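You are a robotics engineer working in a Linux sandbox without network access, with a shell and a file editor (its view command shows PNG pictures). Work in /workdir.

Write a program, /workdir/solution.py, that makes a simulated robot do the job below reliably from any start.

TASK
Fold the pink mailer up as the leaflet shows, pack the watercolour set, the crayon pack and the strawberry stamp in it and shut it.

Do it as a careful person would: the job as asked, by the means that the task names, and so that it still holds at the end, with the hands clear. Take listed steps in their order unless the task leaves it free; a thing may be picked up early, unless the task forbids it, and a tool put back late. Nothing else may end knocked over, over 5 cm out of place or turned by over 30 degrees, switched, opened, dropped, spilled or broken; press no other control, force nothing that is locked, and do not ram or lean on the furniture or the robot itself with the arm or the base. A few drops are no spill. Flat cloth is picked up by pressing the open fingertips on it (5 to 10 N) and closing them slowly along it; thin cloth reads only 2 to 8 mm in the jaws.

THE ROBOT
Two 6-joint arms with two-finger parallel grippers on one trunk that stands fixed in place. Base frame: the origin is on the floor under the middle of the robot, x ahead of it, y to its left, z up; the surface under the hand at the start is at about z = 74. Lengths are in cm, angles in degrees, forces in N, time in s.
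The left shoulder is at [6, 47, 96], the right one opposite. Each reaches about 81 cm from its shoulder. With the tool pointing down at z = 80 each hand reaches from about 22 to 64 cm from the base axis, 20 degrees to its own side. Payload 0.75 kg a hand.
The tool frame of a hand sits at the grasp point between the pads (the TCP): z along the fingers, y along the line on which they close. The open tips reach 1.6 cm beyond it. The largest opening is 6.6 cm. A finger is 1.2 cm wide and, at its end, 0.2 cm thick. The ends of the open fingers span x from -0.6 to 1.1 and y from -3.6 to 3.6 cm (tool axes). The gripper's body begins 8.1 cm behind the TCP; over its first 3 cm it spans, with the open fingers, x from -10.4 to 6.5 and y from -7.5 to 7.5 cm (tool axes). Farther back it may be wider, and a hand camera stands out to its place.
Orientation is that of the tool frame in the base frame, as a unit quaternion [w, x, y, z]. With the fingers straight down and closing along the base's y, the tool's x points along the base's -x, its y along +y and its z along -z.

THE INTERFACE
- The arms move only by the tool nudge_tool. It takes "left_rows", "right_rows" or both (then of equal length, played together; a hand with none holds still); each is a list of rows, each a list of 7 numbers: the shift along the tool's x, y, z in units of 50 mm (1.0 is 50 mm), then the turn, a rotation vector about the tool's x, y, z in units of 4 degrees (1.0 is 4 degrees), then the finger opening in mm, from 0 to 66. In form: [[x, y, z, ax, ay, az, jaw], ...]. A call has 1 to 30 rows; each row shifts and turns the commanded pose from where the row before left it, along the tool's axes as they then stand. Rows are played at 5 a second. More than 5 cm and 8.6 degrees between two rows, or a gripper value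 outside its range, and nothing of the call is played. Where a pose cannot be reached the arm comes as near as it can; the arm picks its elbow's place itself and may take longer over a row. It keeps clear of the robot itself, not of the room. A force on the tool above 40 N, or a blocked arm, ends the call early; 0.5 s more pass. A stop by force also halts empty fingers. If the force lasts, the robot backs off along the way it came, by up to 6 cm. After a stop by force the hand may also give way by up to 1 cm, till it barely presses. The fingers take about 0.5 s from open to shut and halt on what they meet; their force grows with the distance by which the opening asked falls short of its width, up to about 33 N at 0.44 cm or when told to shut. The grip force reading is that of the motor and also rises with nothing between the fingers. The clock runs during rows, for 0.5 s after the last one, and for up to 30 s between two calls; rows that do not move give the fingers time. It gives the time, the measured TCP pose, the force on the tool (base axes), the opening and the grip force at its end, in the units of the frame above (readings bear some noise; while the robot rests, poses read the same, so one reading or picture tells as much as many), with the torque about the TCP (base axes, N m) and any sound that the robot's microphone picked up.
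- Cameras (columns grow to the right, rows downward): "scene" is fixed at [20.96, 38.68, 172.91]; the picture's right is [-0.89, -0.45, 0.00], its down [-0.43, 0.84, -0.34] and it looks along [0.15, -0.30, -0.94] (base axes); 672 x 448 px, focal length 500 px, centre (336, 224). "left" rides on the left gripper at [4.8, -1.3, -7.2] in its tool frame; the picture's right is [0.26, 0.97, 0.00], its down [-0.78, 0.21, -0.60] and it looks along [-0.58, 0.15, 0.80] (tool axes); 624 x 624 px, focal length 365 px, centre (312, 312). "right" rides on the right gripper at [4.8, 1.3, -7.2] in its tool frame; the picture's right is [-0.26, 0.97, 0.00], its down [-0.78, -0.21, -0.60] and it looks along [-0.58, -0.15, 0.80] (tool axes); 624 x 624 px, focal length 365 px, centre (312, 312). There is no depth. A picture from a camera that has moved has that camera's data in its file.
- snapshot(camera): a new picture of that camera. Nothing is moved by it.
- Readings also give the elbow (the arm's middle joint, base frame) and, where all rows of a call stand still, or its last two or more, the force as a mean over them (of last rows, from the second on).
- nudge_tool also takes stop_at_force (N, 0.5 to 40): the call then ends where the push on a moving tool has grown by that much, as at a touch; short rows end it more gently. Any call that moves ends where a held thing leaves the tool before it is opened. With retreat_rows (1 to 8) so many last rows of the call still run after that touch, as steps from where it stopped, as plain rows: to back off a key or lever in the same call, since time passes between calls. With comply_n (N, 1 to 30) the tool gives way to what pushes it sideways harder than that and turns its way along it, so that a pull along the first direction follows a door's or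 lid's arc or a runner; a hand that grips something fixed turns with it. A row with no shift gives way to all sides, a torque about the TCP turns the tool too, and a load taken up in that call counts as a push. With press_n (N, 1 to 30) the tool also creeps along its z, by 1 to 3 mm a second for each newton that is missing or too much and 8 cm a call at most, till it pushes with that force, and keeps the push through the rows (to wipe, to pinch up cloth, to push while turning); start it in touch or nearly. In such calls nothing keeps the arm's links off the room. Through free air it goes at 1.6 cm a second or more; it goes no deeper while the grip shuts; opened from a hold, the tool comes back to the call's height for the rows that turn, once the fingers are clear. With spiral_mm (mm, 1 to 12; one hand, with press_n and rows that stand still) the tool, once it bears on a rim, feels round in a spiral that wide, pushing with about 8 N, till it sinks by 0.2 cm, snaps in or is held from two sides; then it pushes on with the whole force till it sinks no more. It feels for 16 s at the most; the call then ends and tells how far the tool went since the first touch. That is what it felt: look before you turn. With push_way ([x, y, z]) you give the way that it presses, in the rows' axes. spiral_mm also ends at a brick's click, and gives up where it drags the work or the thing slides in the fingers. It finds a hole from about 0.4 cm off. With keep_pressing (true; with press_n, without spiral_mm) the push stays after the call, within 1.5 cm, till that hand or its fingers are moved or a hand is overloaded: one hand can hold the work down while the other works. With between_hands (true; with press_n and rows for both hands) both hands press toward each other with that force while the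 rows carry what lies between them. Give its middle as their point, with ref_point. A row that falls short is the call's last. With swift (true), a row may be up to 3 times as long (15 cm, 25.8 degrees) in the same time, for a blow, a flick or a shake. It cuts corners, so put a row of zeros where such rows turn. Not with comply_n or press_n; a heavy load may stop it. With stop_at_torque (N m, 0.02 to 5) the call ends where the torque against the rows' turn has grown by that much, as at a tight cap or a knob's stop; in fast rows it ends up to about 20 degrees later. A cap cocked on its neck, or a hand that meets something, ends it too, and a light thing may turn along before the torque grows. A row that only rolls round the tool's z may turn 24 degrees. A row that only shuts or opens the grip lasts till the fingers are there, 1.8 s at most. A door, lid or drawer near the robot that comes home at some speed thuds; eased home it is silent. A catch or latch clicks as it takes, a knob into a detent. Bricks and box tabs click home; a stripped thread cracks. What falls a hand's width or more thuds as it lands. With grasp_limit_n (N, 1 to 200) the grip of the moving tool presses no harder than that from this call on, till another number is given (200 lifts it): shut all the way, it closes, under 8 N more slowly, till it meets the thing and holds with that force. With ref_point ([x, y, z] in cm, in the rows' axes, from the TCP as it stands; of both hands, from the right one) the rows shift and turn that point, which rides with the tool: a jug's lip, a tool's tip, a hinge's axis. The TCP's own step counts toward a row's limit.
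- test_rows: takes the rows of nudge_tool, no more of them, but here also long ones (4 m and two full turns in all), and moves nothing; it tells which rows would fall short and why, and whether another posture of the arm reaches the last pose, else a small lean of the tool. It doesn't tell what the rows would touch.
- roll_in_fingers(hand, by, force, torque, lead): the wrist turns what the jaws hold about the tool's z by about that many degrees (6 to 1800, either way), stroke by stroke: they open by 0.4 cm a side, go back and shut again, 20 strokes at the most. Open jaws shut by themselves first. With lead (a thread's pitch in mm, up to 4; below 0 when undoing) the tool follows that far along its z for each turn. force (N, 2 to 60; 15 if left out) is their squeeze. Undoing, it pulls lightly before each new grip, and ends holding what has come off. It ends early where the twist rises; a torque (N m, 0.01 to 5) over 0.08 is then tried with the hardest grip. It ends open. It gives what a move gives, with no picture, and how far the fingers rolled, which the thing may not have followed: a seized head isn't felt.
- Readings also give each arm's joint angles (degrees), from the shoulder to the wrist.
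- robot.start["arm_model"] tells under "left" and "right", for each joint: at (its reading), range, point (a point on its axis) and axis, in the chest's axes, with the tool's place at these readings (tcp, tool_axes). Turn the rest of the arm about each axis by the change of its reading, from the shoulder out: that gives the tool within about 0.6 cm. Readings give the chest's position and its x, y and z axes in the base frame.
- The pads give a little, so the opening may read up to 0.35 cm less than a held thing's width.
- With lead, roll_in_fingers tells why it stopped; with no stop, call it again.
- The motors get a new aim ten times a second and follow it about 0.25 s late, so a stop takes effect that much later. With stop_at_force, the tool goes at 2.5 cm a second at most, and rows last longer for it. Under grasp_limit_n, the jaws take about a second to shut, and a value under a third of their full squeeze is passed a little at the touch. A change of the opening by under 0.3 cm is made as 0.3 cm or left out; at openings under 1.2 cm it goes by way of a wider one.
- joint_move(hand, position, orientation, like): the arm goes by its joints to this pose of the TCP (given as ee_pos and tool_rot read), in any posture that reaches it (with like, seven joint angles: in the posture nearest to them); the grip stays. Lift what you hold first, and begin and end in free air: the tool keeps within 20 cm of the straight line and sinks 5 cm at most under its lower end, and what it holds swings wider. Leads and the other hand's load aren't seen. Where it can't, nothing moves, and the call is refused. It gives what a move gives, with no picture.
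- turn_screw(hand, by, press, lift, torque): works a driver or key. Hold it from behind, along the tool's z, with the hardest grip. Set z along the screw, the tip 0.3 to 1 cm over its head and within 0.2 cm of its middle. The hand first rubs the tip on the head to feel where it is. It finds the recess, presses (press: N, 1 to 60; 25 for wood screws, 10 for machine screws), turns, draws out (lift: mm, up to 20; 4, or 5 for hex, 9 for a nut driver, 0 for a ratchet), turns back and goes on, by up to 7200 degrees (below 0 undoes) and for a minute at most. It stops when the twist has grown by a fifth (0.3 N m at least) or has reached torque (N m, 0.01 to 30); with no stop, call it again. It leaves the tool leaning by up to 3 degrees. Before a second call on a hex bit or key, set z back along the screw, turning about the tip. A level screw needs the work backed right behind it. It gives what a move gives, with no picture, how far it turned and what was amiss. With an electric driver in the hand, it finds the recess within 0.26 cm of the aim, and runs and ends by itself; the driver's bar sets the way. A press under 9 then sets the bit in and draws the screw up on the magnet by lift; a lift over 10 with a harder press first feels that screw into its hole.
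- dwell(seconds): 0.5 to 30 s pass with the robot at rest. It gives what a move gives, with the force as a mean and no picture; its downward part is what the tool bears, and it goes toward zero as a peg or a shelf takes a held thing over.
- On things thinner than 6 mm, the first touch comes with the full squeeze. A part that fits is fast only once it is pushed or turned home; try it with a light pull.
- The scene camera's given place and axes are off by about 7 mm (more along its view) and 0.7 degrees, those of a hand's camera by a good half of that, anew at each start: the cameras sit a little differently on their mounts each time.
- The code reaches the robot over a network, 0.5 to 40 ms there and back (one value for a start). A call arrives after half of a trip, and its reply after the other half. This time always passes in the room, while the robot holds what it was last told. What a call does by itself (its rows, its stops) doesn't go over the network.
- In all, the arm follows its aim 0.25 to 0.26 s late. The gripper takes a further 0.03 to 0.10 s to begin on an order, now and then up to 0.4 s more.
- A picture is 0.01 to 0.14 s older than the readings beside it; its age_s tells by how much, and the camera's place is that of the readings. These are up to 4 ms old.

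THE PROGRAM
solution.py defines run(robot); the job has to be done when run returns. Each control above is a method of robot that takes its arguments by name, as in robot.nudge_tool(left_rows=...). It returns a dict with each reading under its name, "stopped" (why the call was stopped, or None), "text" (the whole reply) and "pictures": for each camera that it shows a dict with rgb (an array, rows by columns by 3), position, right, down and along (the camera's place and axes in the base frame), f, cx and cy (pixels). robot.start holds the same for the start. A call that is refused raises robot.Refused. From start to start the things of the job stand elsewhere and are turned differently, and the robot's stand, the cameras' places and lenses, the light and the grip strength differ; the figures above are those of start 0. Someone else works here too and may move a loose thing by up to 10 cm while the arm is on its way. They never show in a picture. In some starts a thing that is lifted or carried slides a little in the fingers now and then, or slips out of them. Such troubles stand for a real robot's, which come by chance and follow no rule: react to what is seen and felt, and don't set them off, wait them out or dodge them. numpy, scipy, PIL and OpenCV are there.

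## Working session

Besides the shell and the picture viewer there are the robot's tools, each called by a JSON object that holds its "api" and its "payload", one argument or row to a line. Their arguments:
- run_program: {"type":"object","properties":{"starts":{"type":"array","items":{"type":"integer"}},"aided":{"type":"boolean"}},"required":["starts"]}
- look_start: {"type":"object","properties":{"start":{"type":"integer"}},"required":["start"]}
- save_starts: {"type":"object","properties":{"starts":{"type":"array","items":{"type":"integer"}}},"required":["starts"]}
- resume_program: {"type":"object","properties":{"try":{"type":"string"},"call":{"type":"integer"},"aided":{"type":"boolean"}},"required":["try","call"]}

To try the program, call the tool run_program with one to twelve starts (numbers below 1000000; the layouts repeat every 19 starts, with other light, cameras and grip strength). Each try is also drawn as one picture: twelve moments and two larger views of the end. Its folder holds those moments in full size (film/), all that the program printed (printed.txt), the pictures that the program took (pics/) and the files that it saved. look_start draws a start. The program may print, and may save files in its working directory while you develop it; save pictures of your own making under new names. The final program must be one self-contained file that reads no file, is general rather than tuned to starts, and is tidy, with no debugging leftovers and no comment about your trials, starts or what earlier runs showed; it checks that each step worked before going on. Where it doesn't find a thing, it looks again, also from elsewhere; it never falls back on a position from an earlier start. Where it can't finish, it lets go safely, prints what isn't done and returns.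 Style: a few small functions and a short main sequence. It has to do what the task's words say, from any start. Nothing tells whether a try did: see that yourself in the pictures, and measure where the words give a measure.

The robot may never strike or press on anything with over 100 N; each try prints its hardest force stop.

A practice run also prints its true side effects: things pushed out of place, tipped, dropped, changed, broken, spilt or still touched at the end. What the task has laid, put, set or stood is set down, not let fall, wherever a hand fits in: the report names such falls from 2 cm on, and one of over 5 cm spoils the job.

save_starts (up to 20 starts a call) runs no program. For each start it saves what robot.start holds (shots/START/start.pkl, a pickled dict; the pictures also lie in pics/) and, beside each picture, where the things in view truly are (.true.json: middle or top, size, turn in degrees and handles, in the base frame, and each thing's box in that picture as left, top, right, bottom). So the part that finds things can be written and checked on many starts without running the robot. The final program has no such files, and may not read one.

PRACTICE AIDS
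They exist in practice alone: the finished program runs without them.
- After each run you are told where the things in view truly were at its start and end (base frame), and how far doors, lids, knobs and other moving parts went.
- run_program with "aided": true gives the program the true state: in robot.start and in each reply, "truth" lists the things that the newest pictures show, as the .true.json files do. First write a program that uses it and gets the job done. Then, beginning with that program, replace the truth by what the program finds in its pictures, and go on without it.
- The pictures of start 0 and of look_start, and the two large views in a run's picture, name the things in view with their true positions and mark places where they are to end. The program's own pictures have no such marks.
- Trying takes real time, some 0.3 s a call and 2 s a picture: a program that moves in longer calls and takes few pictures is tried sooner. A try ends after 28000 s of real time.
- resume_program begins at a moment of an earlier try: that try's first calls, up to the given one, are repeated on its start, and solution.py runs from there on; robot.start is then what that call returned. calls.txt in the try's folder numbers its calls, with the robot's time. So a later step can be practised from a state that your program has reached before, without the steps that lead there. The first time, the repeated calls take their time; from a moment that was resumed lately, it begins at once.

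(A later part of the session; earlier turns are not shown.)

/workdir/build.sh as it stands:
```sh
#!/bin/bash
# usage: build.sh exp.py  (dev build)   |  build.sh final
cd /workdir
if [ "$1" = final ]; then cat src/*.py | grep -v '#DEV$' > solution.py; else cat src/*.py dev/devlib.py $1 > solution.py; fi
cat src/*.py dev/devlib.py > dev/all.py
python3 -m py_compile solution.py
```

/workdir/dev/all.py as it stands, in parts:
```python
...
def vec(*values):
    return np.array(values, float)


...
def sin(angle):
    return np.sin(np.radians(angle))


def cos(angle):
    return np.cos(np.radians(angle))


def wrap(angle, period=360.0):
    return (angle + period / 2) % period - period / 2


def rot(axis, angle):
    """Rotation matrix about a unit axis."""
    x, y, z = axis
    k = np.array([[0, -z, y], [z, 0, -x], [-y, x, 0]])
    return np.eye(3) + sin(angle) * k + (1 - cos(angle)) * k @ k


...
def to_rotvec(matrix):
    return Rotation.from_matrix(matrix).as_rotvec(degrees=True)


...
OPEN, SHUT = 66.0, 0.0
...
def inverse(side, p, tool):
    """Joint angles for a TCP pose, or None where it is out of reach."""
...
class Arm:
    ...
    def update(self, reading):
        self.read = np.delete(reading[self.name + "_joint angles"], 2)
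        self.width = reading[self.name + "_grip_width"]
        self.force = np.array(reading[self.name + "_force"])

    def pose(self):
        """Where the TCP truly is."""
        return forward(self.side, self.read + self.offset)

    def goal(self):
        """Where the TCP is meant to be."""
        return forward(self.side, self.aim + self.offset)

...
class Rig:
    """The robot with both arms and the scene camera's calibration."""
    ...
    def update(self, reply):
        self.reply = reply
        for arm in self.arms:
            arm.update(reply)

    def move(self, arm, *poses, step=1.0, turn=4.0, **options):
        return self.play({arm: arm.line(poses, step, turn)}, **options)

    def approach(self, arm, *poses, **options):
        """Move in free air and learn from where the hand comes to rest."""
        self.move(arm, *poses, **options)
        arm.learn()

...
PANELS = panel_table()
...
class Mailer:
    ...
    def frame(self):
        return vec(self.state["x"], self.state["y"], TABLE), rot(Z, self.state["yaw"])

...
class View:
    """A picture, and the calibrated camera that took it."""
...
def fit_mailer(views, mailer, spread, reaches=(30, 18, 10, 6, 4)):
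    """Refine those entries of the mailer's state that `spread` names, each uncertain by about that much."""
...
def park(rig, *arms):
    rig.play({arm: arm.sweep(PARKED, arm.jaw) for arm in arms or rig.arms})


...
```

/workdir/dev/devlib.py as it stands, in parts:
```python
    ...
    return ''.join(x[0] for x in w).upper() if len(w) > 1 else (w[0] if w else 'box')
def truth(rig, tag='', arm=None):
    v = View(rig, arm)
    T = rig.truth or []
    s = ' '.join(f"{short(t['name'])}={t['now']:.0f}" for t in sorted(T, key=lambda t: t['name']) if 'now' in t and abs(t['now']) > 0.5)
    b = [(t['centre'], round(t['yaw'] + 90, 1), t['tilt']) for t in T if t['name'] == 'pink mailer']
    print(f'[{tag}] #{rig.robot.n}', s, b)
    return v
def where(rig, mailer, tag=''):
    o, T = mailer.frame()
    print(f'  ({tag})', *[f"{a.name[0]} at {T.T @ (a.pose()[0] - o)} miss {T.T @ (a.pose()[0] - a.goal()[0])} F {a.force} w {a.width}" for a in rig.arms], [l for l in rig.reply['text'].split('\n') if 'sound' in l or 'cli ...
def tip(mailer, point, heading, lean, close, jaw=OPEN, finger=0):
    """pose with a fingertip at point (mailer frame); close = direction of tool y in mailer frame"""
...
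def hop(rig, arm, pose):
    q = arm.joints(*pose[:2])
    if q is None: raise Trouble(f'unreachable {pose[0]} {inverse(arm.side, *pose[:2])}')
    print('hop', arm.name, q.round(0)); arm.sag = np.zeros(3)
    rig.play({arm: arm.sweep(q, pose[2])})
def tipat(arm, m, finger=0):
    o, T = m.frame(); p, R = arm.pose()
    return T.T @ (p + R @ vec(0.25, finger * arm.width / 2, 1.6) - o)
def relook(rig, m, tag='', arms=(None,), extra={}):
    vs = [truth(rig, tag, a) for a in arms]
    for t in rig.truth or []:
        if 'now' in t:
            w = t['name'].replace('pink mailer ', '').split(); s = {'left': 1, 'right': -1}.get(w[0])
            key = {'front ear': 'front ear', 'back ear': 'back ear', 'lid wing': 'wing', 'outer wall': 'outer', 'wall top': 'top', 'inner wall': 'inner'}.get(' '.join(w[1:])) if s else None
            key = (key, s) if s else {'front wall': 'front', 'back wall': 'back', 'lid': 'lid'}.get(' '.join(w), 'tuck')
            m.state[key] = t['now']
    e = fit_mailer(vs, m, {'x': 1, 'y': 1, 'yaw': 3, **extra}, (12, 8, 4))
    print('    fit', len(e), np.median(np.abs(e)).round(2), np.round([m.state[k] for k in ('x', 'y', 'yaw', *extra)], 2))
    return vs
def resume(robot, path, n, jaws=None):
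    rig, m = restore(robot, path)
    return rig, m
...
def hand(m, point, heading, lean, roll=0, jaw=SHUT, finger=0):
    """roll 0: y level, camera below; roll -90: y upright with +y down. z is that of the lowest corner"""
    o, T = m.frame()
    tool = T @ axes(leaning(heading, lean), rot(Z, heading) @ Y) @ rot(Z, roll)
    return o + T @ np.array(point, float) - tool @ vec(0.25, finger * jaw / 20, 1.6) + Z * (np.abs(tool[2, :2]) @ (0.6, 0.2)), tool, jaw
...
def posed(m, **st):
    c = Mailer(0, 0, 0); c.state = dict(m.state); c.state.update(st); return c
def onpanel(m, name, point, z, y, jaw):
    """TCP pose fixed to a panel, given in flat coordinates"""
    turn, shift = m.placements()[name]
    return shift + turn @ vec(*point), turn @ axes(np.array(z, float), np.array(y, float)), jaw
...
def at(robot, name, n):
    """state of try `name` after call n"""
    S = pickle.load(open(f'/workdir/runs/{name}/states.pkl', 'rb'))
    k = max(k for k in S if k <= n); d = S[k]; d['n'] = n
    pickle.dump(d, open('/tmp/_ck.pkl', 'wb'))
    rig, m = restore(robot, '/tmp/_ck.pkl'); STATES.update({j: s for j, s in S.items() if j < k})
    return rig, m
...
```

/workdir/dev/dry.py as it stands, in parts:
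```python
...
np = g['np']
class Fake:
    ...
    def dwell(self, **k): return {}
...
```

{"api": "resume_program", "payload": {
  "try": "027_start5",
  "call": 68,
  "aided": true
}}

```text
start 5: the program ran to its end; ended at 133 s after 14 calls; force stops 0; side effects: prize is still touched; prize left dust is still touched; picture: runs/028_start5/film.png
truly, at the start (base frame, cm): pink mailer middle [31.0, 2.2, 74.1], turned -102.0 degrees; watercolour set middle [52.5, -29.1, 75.7], turned -86.0 degrees; pink mailer inside top [31.4, 2.2, 74.3], turned -102.0 degrees; crayon pack middle [43.7, -30.0, 75.7], turned -81.0 degrees; strawberry stamp middle [61.2, -28.2, 75.8], turned -79.0 degrees; pink mailer back wall middle [40.9, 0.1, 74.1], turned to -0.0 degrees (shut 90.0, open 0.0); pink mailer left outer wall middle [34.1, 16.2, 74.1], turned to 0.0 degrees (shut 90.0, open 0.0); pink mailer left back ear middle [43.6, 13.3, 74.1], turned to 0.0 degrees (shut 90.0, open 0.0); pink mailer front wall middle [21.2, 4.4, 74.1], turned to 0.0 degrees (shut 90.0, open 0.0); pink mailer left wall top middle [34.8, 19.8, 74.1], turned to 0.0 degrees (shut 90.0, open 0.0); pink mailer lid middle [50.5, -2.0, 74.1], turned to 0.0 degrees (shut 90.0, open 0.0); pink mailer right outer wall middle [28.0, -11.7, 74.1], turned to 0.0 degrees (shut 90.0, open 0.0); pink mailer right back ear middle [37.9, -13.1, 74.1], turned to 0.0 degrees (shut 90.0, open 0.0); pink mailer left front ear middle [24.2, 17.5, 74.1], turned to -0.0 degrees (shut 90.0, open 0.0); pink mailer left lid wing middle [53.2, 10.0, 74.1], turned to 0.0 degrees (shut 90.0, open 0.0); pink mailer left inner wall middle [35.6, 23.4, 74.1], turned to 0.0 degrees (shut 90.0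, open 0.0)
truly, at the end (base frame, cm): pink mailer middle [31.3, 10.3, 74.6], turned -76.0 degrees; watercolour set middle [52.5, -29.1, 75.7], turned -86.0 degrees; pink mailer inside top [31.7, 10.4, 74.8], turned -76.0 degrees; crayon pack middle [43.7, -30.0, 75.7], turned -81.0 degrees; strawberry stamp middle [61.2, -28.2, 75.8], turned -79.0 degrees; pink mailer left lid wing middle [45.5, 24.7, 83.6], turned to 61.1 degrees (shut 90.0, open 0.0); pink mailer right outer wall middle [34.7, -3.6, 74.2], turned to 2.7 degrees (shut 90.0, open 0.0); pink mailer right back ear middle [43.7, -0.6, 75.7], turned to 1.4 degrees (shut 90.0, open 0.0); pink mailer right wall top middle [35.6, -7.2, 74.2], turned to -0.0 degrees (shut 90.0, open 0.0); pink mailer back wall middle [40.6, 12.5, 76.3], turned to 29.5 degrees (shut 90.0, open 0.0); pink mailer left back ear middle [37.3, 25.6, 76.8], turned to 0.1 degrees (shut 90.0, open 0.0); pink mailer lid middle [49.1, 14.4, 81.1], turned to -0.7 degrees (shut 90.0, open 0.0); pink mailer right front ear middle [24.9, -5.2, 74.2], turned to 2.3 degrees (shut 90.0, open 0.0); pink mailer front wall middle [21.5, 7.9, 74.6], turned to 0.0 degrees (shut 90.0, open 0.0); pink mailer right inner wall middle [36.4, -10.8, 74.2], turned to -0.0 degrees (shut 90.0, open 0.0); pink mailer tuck flap middle [57.2, 16.2, 85.7], turned to 0.2 degrees (shut 90.0, open 0.0)
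truly, parts that move: pink mailer back wall turns from 90 (shut) to 0 (open) degrees: -0 at the start, -0 to 29.5 on the way, 29.5 at the end; pink mailer left outer wall turns from 90 (shut) to 0 (open) degrees: 0 at the start, 0 to 0 on the way, 0 at the end; pink mailer left back ear turns from 90 (shut) to 0 (open) degrees: 0 at the start, 0 to 0.1 on the way, 0.1 at the end; pink mailer front wall turns from 90 (shut) to 0 (open) degrees: 0 at the start, 0 to 0 on the way, 0 at the end; pink mailer left wall top turns from 90 (shut) to 0 (open) degrees: 0 at the start, 0 to 0 on the way, 0 at the end; pink mailer lid turns from 90 (shut) to 0 (open) degrees: 0 at the start, -1.7 to 0.2 on the way, -0.7 at the end; pink mailer right outer wall turns from 90 (shut) to 0 (open) degrees: 0 at the start, 0 to 3.8 on the way, 2.7 at the end; pink mailer right back ear turns from 90 (shut) to 0 (open) degrees: 0 at the start, 0 to 2.5 on the way, 1.4 at the end
  (pinch) l at [21.22 11.67  3.7 ] miss [ 0.22 -0.08  0.  ] F [-6.2  3.4  3.2] w 0.2 r at [ 0.74 -7.52  1.94] miss [0.74 0.43 0.91] F [-3.4 -3.2 10.3] w 4.49 []
  () l at [20.82 11.89  5.13] miss [ 0.05  0.14 -0.33] F [ 13.3  -3.1 -11.1] w 0.2 r at [ 0.76 -7.5   1.96] miss [0.76 0.45 0.93] F [-4.1 -5.6 12. ] w 4.55 []
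[15] #72 BW=5 LLW=60 lid=-2 RFE=1 ROW=1 [([32.6, 10.3, 74.3], 8.0, 1)]
  () l at [20.06 12.2   6.7 ] miss [-0.03  0.45 -0.4 ] F [ 15.4  -2.5 -10.7] w 0.23 r at [ 0.66 -7.42  1.99] miss [0.66 0.54 0.95] F [-4.7 -5.7 12. ] w 4.55 []
[30] #74 BW=10 LLW=60 lid=-2 RBE=1 RFE=2 ROW=2 [([32.4, 10.4, 74.5], 9.0, 2)]
  () l at [19.32 12.44  8.1 ] miss [ 0.31  0.69 -0.41] F [ 16.5   0.8 -10.3] w 0.26 r at [ 0.73 -7.35  2.14] miss [0.73 0.6  1.1 ] F [-5.4 -4.9 15.1] w 4.59 []
[45] #76 BW=14 LLW=60 lid=-1 RBE=2 RFE=3 ROW=3 [([32.2, 10.4, 74.8], 10.0, 3)]
  () l at [18.41 12.77  9.28] miss [ 0.81  1.02 -0.31] F [18.6  2.8 -7.9] w 0.33 r at [ 0.62 -7.28  2.15] miss [0.62 0.67 1.11] F [-4.6 -4.1 12.2] w 4.59 []
[60] #78 BW=17 LLW=60 RBE=2 RFE=4 ROW=4 [([32.0, 10.5, 74.8], 11.0, 4)]
  () l at [17.27 13.11 10.25] miss [ 1.31  1.36 -0.02] F [20.8  6.1 -5.6] w 0.36 r at [ 0.53 -7.23  2.13] miss [0.53 0.72 1.1 ] F [-4.8 -4.4 13. ] w 4.62 []
[75] #80 BW=22 LLW=60 RBE=2 RFE=4 ROW=4 [([31.7, 10.6, 74.9], 12.0, 4)]
  () l at [15.29 13.37 11.19] miss [1.43 1.62 0.05] F [18.9  8.7 -3.1] w 0.36 r at [ 0.43 -7.21  2.1 ] miss [0.43 0.74 1.06] F [-3.8 -5.1 11.8] w 4.62 []
[90] #82 BW=30 LLW=61 lid=-1 RBE=1 RFE=2 ROW=3 [([31.3, 10.3, 74.6], 14.0, 2)]
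```

```bash
cd /workdir; ls runs/028_start5/film; python3 -c "
from PIL import Image
im=Image.open('runs/028_start5/film.png'); print(im.size)
import glob
f=sorted(glob.glob('runs/028_start5/film/*'))[-1]; print(f, Image.open(f).size)
"; python3 - <<'EOF'
import json,numpy as np
for k in range(19):
    T={t['name']:t for t in json.load(open(f'/workdir/shots/{k}/pics/000_scene.true.json'))['things']}
    m=T['pink mailer']; w=T.get('watercolour set'); c=T.get('crayon pack'); s=T.get('strawberry stamp')
    if not (w and c and s): print(k,'missing',[n for n in T if 'mailer' not in n]); continue
    d=np.array(c['centre'][:2])-s['centre'][:2]; d/=np.linalg.norm(d); n=np.array([-d[1],d[0]])
    P=[np.array(w['centre'][:2])+a*13*d+b*7*n for a in (-1,1) for b in (-1,1)]
    P=sorted(P,key=lambda p:-p[1])[:2]
    print(k,m['centre'][:2],round((m['yaw']+90+180)%360-180),'board top corners',np.round(P).tolist())
EOF
```

```text
00_90s.png
01_97s.png
02_103s.png
03_108s.png
04_114s.png
05_124s.png
06_128s.png
07_130s.png
08_131s.png
09_132s.png
10_133s.png
11_133s.png
(1280, 1000)
runs/028_start5/film/11_133s.png (640, 400)
0 [28.8, 18.9] -7 board top corners [[36.0, -14.0], [60.0, -24.0]]
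1 [37.8, 14.6] 24 board top corners [[69.0, -21.0], [43.0, -24.0]]
2 [32.1, 14.5] 9 board top corners [[60.0, -16.0], [35.0, -24.0]]
3 [30.0, 6.0] -25 board top corners [[37.0, -21.0], [28.0, -32.0]]
4 [29.6, 2.8] 28 board top corners [[46.0, -21.0], [32.0, -21.0]]
5 [31.0, 2.2] -12 board top corners [[65.0, -21.0], [39.0, -23.0]]
6 [26.9, 7.5] -15 board top corners [[44.0, -18.0], [30.0, -19.0]]
7 [30.4, 13.6] 29 board top corners [[52.0, -15.0], [27.0, -20.0]]
8 [27.8, 5.0] 23 board top corners [[39.0, -17.0], [50.0, -25.0]]
9 [28.3, 14.2] 10 board top corners [[45.0, -18.0], [57.0, -24.0]]
10 [26.3, 6.4] 22 board top corners [[42.0, -18.0], [55.0, -22.0]]
11 [32.0, -2.1] 0 board top corners [[52.0, -17.0], [28.0, -28.0]]
12 [35.2, 18.0] -35 board top corners [[62.0, -15.0], [37.0, -22.0]]
13 [28.5, 3.7] 22 board top corners [[20.0, -25.0], [46.0, -29.0]]
14 [29.1, 3.0] -19 board top corners [[52.0, -22.0], [26.0, -23.0]]
15 [28.7, 10.1] -25 board top corners [[32.0, -19.0], [58.0, -24.0]]
16 [29.3, 2.2] 14 board top corners [[23.0, -19.0], [49.0, -20.0]]
17 [32.9, 12.6] 9 board top corners [[32.0, -18.0], [25.0, -30.0]]
18 [37.6, 9.4] 36 board top corners [[51.0, -14.0], [27.0, -25.0]]
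```

View /workdir/runs/028_start5/film.png

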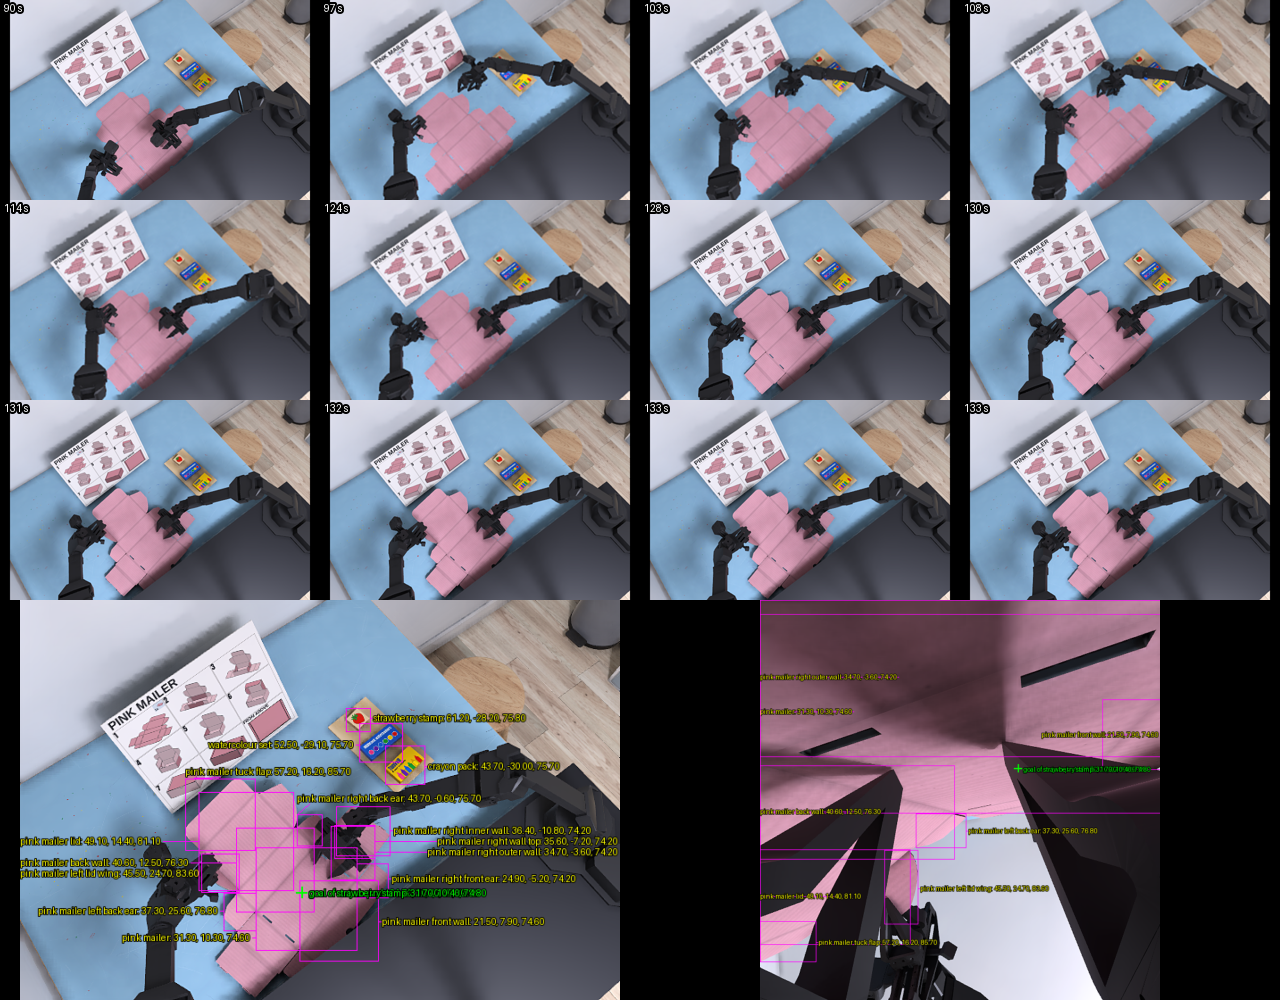

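```bash
cd /workdir; cat > dev/e10.py <<'EOF'
def run(robot):
    rig, m = at(robot, '028_start5', 70)
    L, R = rig.arms
    H = lambda v, z: hand(m, (-2, v, z), 90, 48, 0, 30)
    rig.move(R, H(-7, 2), H(-17, 2), H(-17, 1)); rig.move(R, H(-17, -0.7), step=0.5)
    def W(b, e, j=SHUT, d=13.8, bias=0):
        mm = posed(m, back=b); mm.state['wing', 1] = e
        p, tool, j = onpanel(mm, ('wing', 1), (21, d, 0.15), -Y, -Z, j)
        return p, rot(m.frame()[1][:, 1], bias) @ tool, j
    last = (0, 60)
    for b, e in ((15, 48), (35, 25), (60, 8), (90, 5), (115, 3), (130, 3), (140, 3)):
        rig.move(L, *[W(*(vec(*last) + (vec(b, e) - last) * t), bias=8) for t in (0.25, 0.5, 0.75, 1)], step=0.8); where(rig, m); truth(rig, f'{b}'); last = b, e
    rig.update(rig.robot.dwell(seconds=8))
    rig.move(L, *[W(b, 3) for b in range(130, 80, -8)]); truth(rig, 'back')
    rig.move(L, W(82, 3, 25), W(82, 3, 25, 20)); truth(rig, 'free'); truth(rig, 'free', L)
EOF
./build.sh dev/e10.py; python3 dev/dry.py
```

```text
  File "solution.py", line 709, in run
    rig.move(L, *[W(*(vec(*last) + (vec(b, e) - last) * t), bias=8) for t in (0.25, 0.5, 0.75, 1)], step=0.8); where(rig, m); truth(rig, f'{b}'); last = b, e
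    ~~~~~~~~^^^^^^^^^^^^^^^^^^^^^^^^^^^^^^^^^^^^^^^^^^^^^^^^^^^^^^^^^^^^^^^^^^^^^^^^^^^^^^^^^^^^^^^^^^^^^^^^^
  File "solution.py", line 218, in move
    return self.play({arm: arm.line(poses, step, turn)}, **options)
                           ~~~~~~~~^^^^^^^^^^^^^^^^^^^
  File "solution.py", line 171, in line
    raise Trouble(f"the {self.name} hand can't reach {np.round(p, 1)}")
sol.Trouble: the left hand can't reach [35.4 24.1 88.4]
```

```bash
cd /workdir; cat > dev/t1.py <<'EOF'
exec(open('/workdir/dev/all.py').read())
rig, m = at(None, '028_start5', 70)
L, R = rig.arms
print(m.state['x'], m.state['y'], m.state['yaw'])
for sgn in (-1,1):
  for b, e in ((0,80),(0,60),(15, 48), (35, 25), (60, 8), (90, 5), (115, 3), (130, 3), (140, 3)):
    mm = posed(m, back=b); mm.state['wing', 1] = e
    p, tool, j = onpanel(mm, ('wing', 1), (21, 13.8, 0.15), -Y, sgn*Z, 0)
    print(sgn,b,e,inverse(1,p,tool).round(0))
EOF
python3 dev/t1.py
```

```text
32.43021317245966 9.858402923681881 7.3627176238457555
-1 0 80 [24. 43. 80. 11. 53. 26.]
-1 0 60 [16. 40. 92. 42. 43. -6.]
-1 15 48 [ 14.  32. 109.  77.  35. -49.]
-1 35 25 [   7.   34.  119.  107.   59. -101.]
-1 60 8 [   4.   37.  123.  106.   80. -131.]
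-1 90 5 [   7.   33.  137.  109.   87. -170.]
-1 115 3 [ 10.  36. 145. 110.  92. 154.]
-1 130 3 [ 13.  43. 148. 111.  96. 130.]
-1 140 3 [ 14.  49. 148. 112.  99. 114.]
1 0 80 [  24.   43.   80.   11.   53. -154.]
1 0 60 [ 16.  40.  92.  42.  43. 174.]
1 15 48 [ 14.  32. 109.  77.  35. 131.]
1 35 25 [  7.  34. 119. 107.  59.  79.]
1 60 8 [  4.  37. 123. 106.  80.  49.]
1 90 5 [  7.  33. 137. 109.  87.  10.]
1 115 3 [ 10.  36. 145. 110.  92. -26.]
1 130 3 [ 13.  43. 148. 111.  96. -50.]
1 140 3 [ 14.  49. 148. 112.  99. -66.]
```

```bash
cd /workdir; cat > dev/e10.py <<'EOF'
def run(robot):
    rig, m = at(robot, '028_start5', 70)
    L, R = rig.arms
    H = lambda v, z: hand(m, (-2, v, z), 90, 48, 0, 30)
    rig.move(R, H(-7, 2), H(-17, 2), H(-17, 1)); rig.move(R, H(-17, -0.7), step=0.5)
    def W(b, e, j=SHUT, d=14.0, bias=0, sg=1):
        mm = posed(m, back=b); mm.state['wing', 1] = e
        p, tool, j = onpanel(mm, ('wing', 1), (21, d, 0.15), -Y, sg * Z, j)
        return p, rot(m.frame()[1][:, 1], bias) @ tool, j
    rig.move(L, W(0, 60, 40, sg=-1), W(0, 60, 40, 24, sg=-1))
    hop(rig, L, W(0, 45, 40, 24)); rig.approach(L, W(0, 45, 40, 18)); rig.move(L, W(0, 45, 40), W(0, 45), W(0, 45), W(0, 45)); where(rig, m); truth(rig, 'pinch')
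    last = (0, 45)
    for b, e in ((15, 38), (35, 20), (60, 5), (90, 0), (115, 0), (130, 0), (140, 0)):
        rig.move(L, *[W(*(vec(*last) + (vec(b, e) - last) * t), bias=8) for t in (0.25, 0.5, 0.75, 1)], step=0.8); where(rig, m); truth(rig, f'{b}'); last = b, e
    rig.update(rig.robot.dwell(seconds=8))
    rig.move(L, *[W(b, 0) for b in range(130, 80, -8)]); truth(rig, 'back')
    rig.move(L, W(82, 0, 45), W(82, 0, 45, 21)); truth(rig, 'free'); truth(rig, 'free', L)
EOF
./build.sh dev/e10.py; python3 dev/dry.py
```

```text
dry ok; least margin (np.float64(12.132651275220326), 'left', 2, array([ 13.,  47., 148., 108.,  96., -57.]))
```

{"api": "resume_program", "payload": {
  "try": "028_start5",
  "call": 70,
  "aided": true
}}

```text
start 5: the program ran to its end; ended at 178 s after 28 calls; force stops 0; side effects: prize right side is still touched; picture: runs/029_start5/film.png
truly, at the start (base frame, cm): pink mailer middle [31.0, 2.2, 74.1], turned -102.0 degrees; watercolour set middle [52.5, -29.1, 75.7], turned -86.0 degrees; pink mailer inside top [31.4, 2.2, 74.3], turned -102.0 degrees; crayon pack middle [43.7, -30.0, 75.7], turned -81.0 degrees; strawberry stamp middle [61.2, -28.2, 75.8], turned -79.0 degrees; pink mailer back wall middle [40.9, 0.1, 74.1], turned to -0.0 degrees (shut 90.0, open 0.0); pink mailer left outer wall middle [34.1, 16.2, 74.1], turned to 0.0 degrees (shut 90.0, open 0.0); pink mailer left back ear middle [43.6, 13.3, 74.1], turned to 0.0 degrees (shut 90.0, open 0.0); pink mailer front wall middle [21.2, 4.4, 74.1], turned to 0.0 degrees (shut 90.0, open 0.0); pink mailer left wall top middle [34.8, 19.8, 74.1], turned to 0.0 degrees (shut 90.0, open 0.0); pink mailer lid middle [50.5, -2.0, 74.1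], turned to 0.0 degrees (shut 90.0, open 0.0); pink mailer right outer wall middle [28.0, -11.7, 74.1], turned to 0.0 degrees (shut 90.0, open 0.0); pink mailer right back ear middle [37.9, -13.1, 74.1], turned to 0.0 degrees (shut 90.0, open 0.0); pink mailer left front ear middle [24.2, 17.5, 74.1], turned to -0.0 degrees (shut 90.0, open 0.0); pink mailer left lid wing middle [53.2, 10.0, 74.1], turned to 0.0 degrees (shut 90.0, open 0.0); pink mailer left inner wall middle [35.6, 23.4, 74.1], turned to 0.0 degrees (shut 90.0, open 0.0)
truly, at the end (base frame, cm): pink mailer middle [32.0, 10.1, 74.2], turned -82.0 degrees; watercolour set middle [52.5, -29.1, 75.7], turned -86.0 degrees; pink mailer inside top [32.4, 10.1, 74.3], turned -82.0 degrees; crayon pack middle [43.7, -30.0, 75.7], turned -81.0 degrees; strawberry stamp middle [61.2, -28.2, 75.8], turned -79.0 degrees; pink mailer right wall top middle [34.5, -7.7, 74.2], turned to 1.2 degrees (shut 90.0, open 0.0); pink mailer right outer wall middle [34.0, -4.0, 74.1], turned to -0.1 degrees (shut 90.0, open 0.0); pink mailer right inner wall middle [35.0, -11.4, 74.2], turned to 0.0 degrees (shut 90.0, open 0.0); pink mailer left lid wing middle [39.4, 23.4, 87.3], turned to 13.9 degrees (shut 90.0, open 0.0); pink mailer right back ear middle [41.3, -2.2, 77.3], turned to -1.3 degrees (shut 90.0, open 0.0); pink mailer right front ear middle [24.0, -4.7, 74.2], turned to 1.2 degrees (shut 90.0, open 0.0); pink mailer left back ear middle [37.5, 24.5, 77.3], turned to -1.3 degrees (shut 90.0, open 0.0); pink mailer right lid wing middle [43.3, -0.7, 87.2], turned to 1.2 degrees (shut 90.0, open 0.0); pink mailer left inner wall middle [28.9, 31.5, 74.2], turned to -0.0 degrees (shut 90.0, open 0.0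); pink mailer left wall top middle [29.4, 27.9, 74.2], turned to 0.0 degrees (shut 90.0, open 0.0); pink mailer left outer wall middle [30.0, 24.2, 74.2], turned to 0.0 degrees (shut 90.0, open 0.0)
truly, parts that move: pink mailer back wall turns from 90 (shut) to 0 (open) degrees: -0 at the start, -0 to 40.2 on the way, 40.2 at the end; pink mailer left outer wall turns from 90 (shut) to 0 (open) degrees: 0 at the start, 0 to 0.5 on the way, 0 at the end; pink mailer left back ear turns from 90 (shut) to 0 (open) degrees: 0 at the start, -1.7 to 0.1 on the way, -1.3 at the end; pink mailer front wall turns from 90 (shut) to 0 (open) degrees: 0 at the start, 0 to 0 on the way, 0 at the end; pink mailer left wall top turns from 90 (shut) to 0 (open) degrees: 0 at the start, 0 to 0 on the way, 0 at the end; pink mailer lid turns from 90 (shut) to 0 (open) degrees: 0 at the start, 0 to 11.3 on the way, 2.4 at the end; pink mailer right outer wall turns from 90 (shut) to 0 (open) degrees: 0 at the start, -0.1 to 4.4 on the way, -0.1 at the end; pink mailer right back ear turns from 90 (shut) to 0 (open) degrees: 0 at the start, -1.7 to 2.5 on the way, -1.3 at the end
hop left [  1.  32. 100.  56.  58. 150.]
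   learn left [-0.08 -0.   -0.13]
  () l at [21.05 12.5   3.05] miss [ 0.05 -0.24 -0.14] F [-9.6  1.5  5.4] w 0.2 r at [ -1.17 -17.45   1.87] miss [0.83 0.57 0.87] F [-2.2 -1.  11.2] w 3.0 []
[pinch] #78 LLW=44 [([32.7, 10.2, 74.2], 7.0, 0)]
  () l at [19.73 13.35  5.99] miss [-0.1   0.26 -0.43] F [12.7  0.5 -9.1] w 0.2 r at [ -1.17 -17.45   1.87] miss [0.83 0.57 0.87] F [-1.8 -0.3 11.1] w 3.0 []
[15] #80 BW=6 LLW=35 lid=4 RBE=2 RFE=2 ROW=3 RWT=1 [([32.2, 10.3, 75.0], 9.0, 4)]
  () l at [17.66 14.1   9.32] miss [ 0.1   0.36 -0.27] F [5.6 1.8 3.7] w 0.2 r at [ -1.13 -17.39   1.93] miss [0.87 0.63 0.93] F [-1.6 -1.3 10.8] w 3.0 []
[35] #82 BW=16 LLW=15 lid=11 RBE=2 RFE=4 ROW=4 RWT=2 [([31.7, 10.3, 75.7], 10.0, 7)]
  () l at [13.73 14.35 12.67] miss [ 0.23  0.37 -0.1 ] F [3.9 2.  3.6] w 0.2 r at [ -1.07 -17.45   1.93] miss [0.93 0.57 0.93] F [-2.4 -1.8 10.3] w 3.0 []
[60] #84 BW=40 lid=11 RFE=3 RLW=1 ROW=4 RWT=2 [([31.0, 10.2, 75.4], 12.0, 5)]
  () l at [ 6.84 14.21 14.3 ] miss [ 0.19  0.21 -0.2 ] F [ 8.7  1.8 -8.3] w 0.2 r at [ -1.07 -17.45   1.93] miss [0.93 0.57 0.93] F [-1.4 -0.6 10.3] w 3.0 []
[90] #86 LLW=-4 lid=11 RBE=-1 RFE=2 RLW=1 ROW=2 RWT=1 [([30.5, 9.7, 74.4], 13.0, 2)]
  () l at [ 0.56 13.87 13.77] miss [-0.03 -0.13  0.61] F [ 4.3  0.2 13.4] w 0.2 r at [ -1.1  -17.47   1.85] miss [0.9  0.55 0.85] F [-0.9 -0.4  9.9] w 3.0 []
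[115] #88 LLW=-3 lid=10 RBE=-1 RFE=1 RLW=1 RWT=1 [([30.6, 9.6, 74.2], 13.0, 0)]
  () l at [-3.02 13.77 11.63] miss [-0.44 -0.23  0.49] F [ 1.3 -2.8  9.7] w 0.23 r at [ -1.08 -17.46   1.86] miss [0.92 0.56 0.86] F [-1.4 -1.3  9.7] w 3.0 []
[130] #90 RBE=-1 RFE=1 RLW=1 RWT=1 [([31.4, 9.9, 74.1], 10.0, 0)]
  () l at [-4.51 13.84  9.76] miss [-0.17 -0.16  0.39] F [ 1.   2.4 14.9] w 0.23 r at [ -1.1  -17.47   1.85] miss [0.9  0.55 0.85] F [-0.8  0.   9.1] w 3.0 []
[140] #92 LBE=-1 LLW=1 RBE=-1 RFE=1 RLW=1 RWT=1 [([31.7, 10.0, 74.1], 9.0, 0)]
[back] #95 LBE=-1 LLW=-1 lid=2 RBE=-1 RFE=1 RLW=1 RWT=1 [([32.0, 10.1, 74.3], 8.0, 1)]
[free] #97 LBE=-1 LLW=14 RBE=-1 RFE=1 RLW=1 RWT=1 [([32.0, 10.1, 74.2], 8.0, 0)]
[free] #98 LBE=-1 LLW=14 RBE=-1 RFE=1 RLW=1 RWT=1 [([32.0, 10.1, 74.2], 8.0, 0)]
```

```bash
cd /workdir; python3 - <<'EOF'
s=open('dev/devlib.py').read()
a=s.index('def truth('); b=s.index('def where(')
s=s[:a]+'''KEYS = {'front ear': 'front ear', 'back ear': 'back ear', 'lid wing': 'wing', 'outer wall': 'outer', 'wall top': 'top', 'inner wall': 'inner'}
def true_state(T, yaw0):
    st = {}; axis = {}; piv = {}; cen = {}
    for t in T:
        if t['name'] == 'pink mailer': st.update(x=t['centre'][0], y=t['centre'][1], yaw=wrap(t['yaw'] + 90), tilt=t['tilt'])
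        if 'now' in t and t['name'].startswith('pink'):
            w = t['name'].replace('pink mailer ', '').split(); s = {'left': 1, 'right': -1}.get(w[0])
            key = (KEYS[' '.join(w[1:])], s) if s else {'front wall': 'front', 'back wall': 'back', 'lid': 'lid'}.get(' '.join(w), 'tuck')
            st[key] = t['now']; axis[key] = np.array(t['axis']) * (s or 1); piv[key] = np.array(t['pivot']); cen[key] = np.array(t['centre'])
    Tm = rot(Z, st.get('yaw', yaw0))
    def elev(name):
        for s in (1, -1):
            if (name, s) in axis: a = Tm.T @ axis[name, s]; return np.degrees(np.arctan2(a[2], a[0]))
    if 'back' not in st and elev('back ear') is not None: st['back'] = elev('back ear')
    if 'front' not in st and elev('front ear') is not None: st['front'] = -elev('front ear')
    if 'lid' not in st and 'back' in st and elev('wing') is not None: st['lid'] = wrap(elev('wing') - st['back'])
    for s in (1, -1):
        for k in ('top', 'inner'):
            if (k, s) in piv and ('outer', s) not in st and k == 'top' and 'x' in st:
                a = Tm.T @ (piv[k, s] - (st['x'], st['y'], 74.15)); st['outer', s] = np.degrees(np.arctan2(a[2], a[1] * s - 10.83))
    return st
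def show(st):
    n = lambda k: k if isinstance(k, str) else 'LR'[k[1] < 0] + ''.join(w[0] for w in k[0].split())
    return ' '.join(f"{n(k)}={v:.{1 if k in ('x', 'y') else 0}f}" for k, v in st.items() if abs(v) > 2.5 or k in ('x', 'y', 'yaw'))
def truth(rig, tag='', *arms):
    T = []
    for a in arms or (None,): v = View(rig, a); T += rig.truth or []
    st = true_state(T, rig.m.state['yaw']); rig.true = st
    print(f'[{tag}] #{rig.robot.n}', show({k: st[k] for k in ['x', 'y', 'yaw', 'tilt', *PANELS] if k in st}))
    return v
'''+s[b:]
a=s.index('def relook('); b=s.index('def resume(')
s=s[:a]+'''def relook(rig, m, tag='', arms=(None,), extra={}):
    v = truth(rig, tag, *arms[::-1])
    m.state.update({k: x for k, x in rig.true.items() if k != 'tilt'})
    e = fit_mailer([v], m, {'x': 1, 'y': 1, 'yaw': 3, **extra}, (12, 8, 4))
    print('    fit', len(e), np.median(np.abs(e)).round(2), np.round([m.state[k] for k in ('x', 'y', 'yaw', *extra)], 2))
    return v
'''+s[b:]
s=s.replace('''*[f"{a.name[0]} at {T.T @ (a.pose()[0] - o)} miss {T.T @ (a.pose()[0] - a.goal()[0])} F {a.force} w {a.width}" for a in rig.arms], [l for l in rig.reply['text'].split('\\n') if 'sound' in l or 'click' in l or 'heard' in l])''','''*[f"{a.name[0]} miss {(T.T @ (a.pose()[0] - a.goal()[0])).round(1)} {np.linalg.norm(to_rotvec(a.pose()[1].T @ a.goal()[1])):.0f}deg F {a.force.round()} w {a.width}" for a in arms or rig.arms])''').replace("def where(rig, mailer, tag=''):","def where(rig, mailer, tag='', *arms):")
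s+='''
_update = Rig.update
def _update2(self, reply):
    _update(self, reply)
    for l in reply['text'].split('\\n'):
        if any(w in l for w in ('sound', 'click', 'heard', 'thud', 'microphone')): print('  SOUND', self.robot.n if hasattr(self.robot, 'n') else '', l[:150])
Rig.update = _update2
'''
open('dev/devlib.py','w').write(s)
EOF
cat > dev/e11.py <<'EOF'
def W(m, b, e, j=SHUT, d=14.0, bias=0):
    mm = posed(m, back=b, lid=0); mm.state['wing', 1] = e
    p, tool, j = onpanel(mm, ('wing', 1), (20.5, d, 0.15), -Y, Z, j)
    return p, rot(m.frame()[1][:, 1], bias) @ tool, j
def run(robot):
    rig, m = at(robot, '029_start5', 93)
    L, R = rig.arms
    for b, bias in ((140, 18), (144, 26)):
        rig.move(L, W(m, b, 0, bias=bias), step=0.8); where(rig, m, '', L); truth(rig, f'{b}')
    rig.update(rig.robot.dwell(seconds=8))
    rig.move(L, *[W(m, b, 0, bias=(b - 85) / 3) for b in range(133, 80, -8)]); truth(rig, 'back')
    rig.move(R, hand(m, (-2, -17, 3), 90, 48, 0, 30)); park(rig, R)
    m.state.update(x=40, y=12, yaw=0)
    rig.move(L, W(m, 85, 0)); rig.move(L, W(m, 85, 0, 45), W(m, 85, 0, 45, 23)); park(rig, L); relook(rig, m, 'moved')
    # front wall
    H = lambda z: hand(m, (0, -7, z), 90, 28, 90)
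    hop(rig, R, H(12)); rig.approach(R, H(1.2)); rig.move(R, H(-1.5), step=0.5); where(rig, m, 'hold', R)
    A = lambda a, c, z=0: hand(m, (-6.65 - (6.65 - c) * cos(a), 4, (6.65 - c) * sin(a) + z), 0, 8, 90, OPEN, -1)
    hop(rig, L, A(0, -1.5, 12)); rig.approach(L, A(0, -1, 1.2)); rig.move(L, A(0, -0.8, -0.25), A(0, 1.4, -0.25), step=0.4); print(tipat(L, m, -1)); truth(rig, 'squeezed')
    for a, c in ((10, 1.4), (25, 1.4), (45, 1.2), (65, 1.0), (85, 1.5), (110, 1.5), (130, 1.5), (145, 1.5)):
        rig.move(L, A(a, c), step=0.5); print(tipat(L, m, -1), end=''); truth(rig, f'{a}', L)
    rig.update(rig.robot.dwell(seconds=8)); where(rig, m)
    rig.move(L, A(120, 1.5), A(95, 1.2), A(75, 0.5), A(75, -6)); park(rig, L); relook(rig, m, 'front')
EOF
./build.sh dev/e11.py; python3 dev/dry.py; tail -12 runs/029_start5/calls.txt | cut -c1-150
```

```text
dry ok; least margin (np.float64(10.118731419001108), 'right', 1, array([50., 57., 64., 31., 38., 33.]))
87 158.2 s nudge_tool
88 158.2 s snapshot
89 160.5 s nudge_tool
90 160.5 s snapshot
91 161.9 s nudge_tool
92 161.9 s snapshot
93 170.4 s dwell
94 175.2 s nudge_tool
95 175.2 s snapshot
96 178.0 s nudge_tool
97 178.0 s snapshot
98 178.1 s snapshot
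```

```bash
cd /workdir; sed -i "s/(20.5, d, 0.15)/(21, d, 0.15)/; s/'029_start5', 93/'029_start5', 92/" dev/e11.py; ./build.sh dev/e11.py; python3 dev/dry.py
```

```text
dry ok; least margin (np.float64(10.118731419001108), 'right', 1, array([50., 57., 64., 31., 38., 33.]))
```

{"api": "resume_program", "payload": {
  "try": "029_start5",
  "call": 92,
  "aided": true
}}

```text
start 5: the program ran to its end; ended at 245 s after 41 calls; force stops 0; side effects: prize is still touched; picture: runs/030_start5/film.png
truly, at the start (base frame, cm): pink mailer middle [31.0, 2.2, 74.1], turned -102.0 degrees; watercolour set middle [52.5, -29.1, 75.7], turned -86.0 degrees; pink mailer inside top [31.4, 2.2, 74.3], turned -102.0 degrees; crayon pack middle [43.7, -30.0, 75.7], turned -81.0 degrees; strawberry stamp middle [61.2, -28.2, 75.8], turned -79.0 degrees; pink mailer back wall middle [40.9, 0.1, 74.1], turned to -0.0 degrees (shut 90.0, open 0.0); pink mailer left outer wall middle [34.1, 16.2, 74.1], turned to 0.0 degrees (shut 90.0, open 0.0); pink mailer left back ear middle [43.6, 13.3, 74.1], turned to 0.0 degrees (shut 90.0, open 0.0); pink mailer front wall middle [21.2, 4.4, 74.1], turned to 0.0 degrees (shut 90.0, open 0.0); pink mailer left wall top middle [34.8, 19.8, 74.1], turned to 0.0 degrees (shut 90.0, open 0.0); pink mailer lid middle [50.5, -2.0, 74.1], turned to 0.0 degrees (shut 90.0, open 0.0); pink mailer right outer wall middle [28.0, -11.7, 74.1], turned to 0.0 degrees (shut 90.0, open 0.0); pink mailer right back ear middle [37.9, -13.1, 74.1], turned to 0.0 degrees (shut 90.0, open 0.0); pink mailer left front ear middle [24.2, 17.5, 74.1], turned to -0.0 degrees (shut 90.0, open 0.0); pink mailer left lid wing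 middle [53.2, 10.0, 74.1], turned to 0.0 degrees (shut 90.0, open 0.0); pink mailer left inner wall middle [35.6, 23.4, 74.1], turned to 0.0 degrees (shut 90.0, open 0.0)
truly, at the end (base frame, cm): pink mailer middle [39.8, 14.1, 74.1], turned -101.0 degrees; watercolour set middle [52.5, -29.1, 75.7], turned -86.0 degrees; pink mailer inside top [40.2, 14.0, 74.3], turned -101.0 degrees; crayon pack middle [43.7, -30.0, 75.7], turned -81.0 degrees; strawberry stamp middle [61.2, -28.2, 75.8], turned -79.0 degrees; pink mailer right outer wall middle [36.9, 0.1, 74.1], turned to 0.0 degrees (shut 90.0, open 0.0); pink mailer right back ear middle [45.1, -0.7, 77.1], turned to -1.3 degrees (shut 90.0, open 0.0); pink mailer right wall top middle [36.2, -3.5, 74.2], turned to 0.9 degrees (shut 90.0, open 0.0); pink mailer back wall middle [47.7, 12.5, 77.2], turned to 64.5 degrees (shut 90.0, open 0.0); pink mailer right front ear middle [27.4, 2.8, 74.2], turned to 1.1 degrees (shut 90.0, open 0.0); pink mailer front wall middle [29.9, 16.1, 74.2], turned to 0.6 degrees (shut 90.0, open 0.0); pink mailer right inner wall middle [35.5, -7.1, 74.2], turned to 0.2 degrees (shut 90.0, open 0.0); pink mailer right lid wing middle [49.5, -0.4, 86.3], turned to -1.0 degrees (shut 90.0, open 0.0); pink mailer lid middle [51.9, 11.7, 86.2], turned to 0.4 degrees (shut 90.0, open 0.0); pink mailer left outer wall middle [42.6, 28.1, 74.2], turned to 0.1 degrees (shut 90.0, open 0.0); pink mailer left back ear middle [50.4, 25.7, 77.1], turned to -1.1 degrees (shut 90.0, open 0.0)
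truly, parts that move: pink mailer back wall turns from 90 (shut) to 0 (open) degrees: -0 at the start, -0 to 82.9 on the way, 64.5 at the end; pink mailer left outer wall turns from 90 (shut) to 0 (open) degrees: 0 at the start, 0 to 0.5 on the way, 0.1 at the end; pink mailer left back ear turns from 90 (shut) to 0 (open) degrees: 0 at the start, -1.2 to 0.1 on the way, -1.1 at the end; pink mailer front wall turns from 90 (shut) to 0 (open) degrees: 0 at the start, 0 to 0.7 on the way, 0.6 at the end; pink mailer left wall top turns from 90 (shut) to 0 (open) degrees: 0 at the start, 0 to 0 on the way, 0 at the end; pink mailer lid turns from 90 (shut) to 0 (open) degrees: 0 at the start, 0 to 11.3 on the way, 0.4 at the end; pink mailer right outer wall turns from 90 (shut) to 0 (open) degrees: 0 at the start, -1.5 to 4.4 on the way, 0 at the end; pink mailer right back ear turns from 90 (shut) to 0 (open) degrees: 0 at the start, -1.4 to 2.5 on the way, -1.3 at the end
SHORT left stopped in row 3 (left hand): the arm was blocked; the commanded pose is now the measured one []
  () l miss [0. 0. 0.] 0deg F [0. 0. 0.] w 0.23
[140] #94 x=31.8 y=10.0 yaw=9 back=134
SHORT left stopped in row 4 (left hand): the arm was blocked; the commanded pose is now the measured one ["left hand out of reach, approached as far as the arm can: row 4 (row 4: the arm would meet the robot's body; short by 0.4 cm and 3.0 degrees)"]
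  () l miss [0. 0. 0.] 0deg F [0. 2. 1.] w 0.2
[144] #96 x=31.7 y=10.0 yaw=9 back=133
[back] #99 x=32.2 y=10.6 yaw=5 back=84 Lw=3
[moved] #106 x=38.5 y=13.8 yaw=-8 back=73 Lw=16
    fit 214 0.06 [38.26 13.31 -8.38]
hop right [55. 41. 67. 20. 46. 56.]
   learn right [-0.6  -0.56 -1.  ]
  (hold) r miss [0.2 0.5 1.5] 3deg F [-10. -15.  11.] w 0.0
hop left [ 56.   6. 119.  -9.  51. -39.]
   learn left [-0.16 -0.11 -0.38]
[-12.57   3.7   -0.08]
[squeezed] #113 x=39.3 y=14.1 yaw=-9 back=65
[-11.68   3.91   0.96][10] #115 x=39.8 y=14.0 yaw=-11 back=64
[-11.26   3.83   2.3 ][25] #117 x=39.8 y=14.0 yaw=-11 back=64
[-10.38   3.81   3.85][45] #119 x=39.8 y=14.0 yaw=-11 back=64
[-9.01  3.86  5.19][65] #121 x=39.8 y=14.0 yaw=-11 back=64
[-7.08  3.87  5.09][85] #123 x=39.8 y=14.1 yaw=-11 back=64
[-4.88  3.83  4.91][110] #125 x=39.8 y=14.1 yaw=-11 back=64
[-3.34  3.73  4.04][130] #127 x=39.8 y=14.1 yaw=-11 back=64
[-2.13  3.73  3.2 ][145] #129 x=39.8 y=14.1 yaw=-11 back=64
  () l miss [ 0.4 -0.3  0.2] 1deg F [-3.  2.  3.] w 6.6 r miss [0.6 0.6 1.5] 3deg F [-0. -4.  9.] w 0.0
[front] #133 x=39.8 y=14.1 yaw=-11 back=64
    fit 190 0.06 [ 39.53  13.64 -11.76]
```

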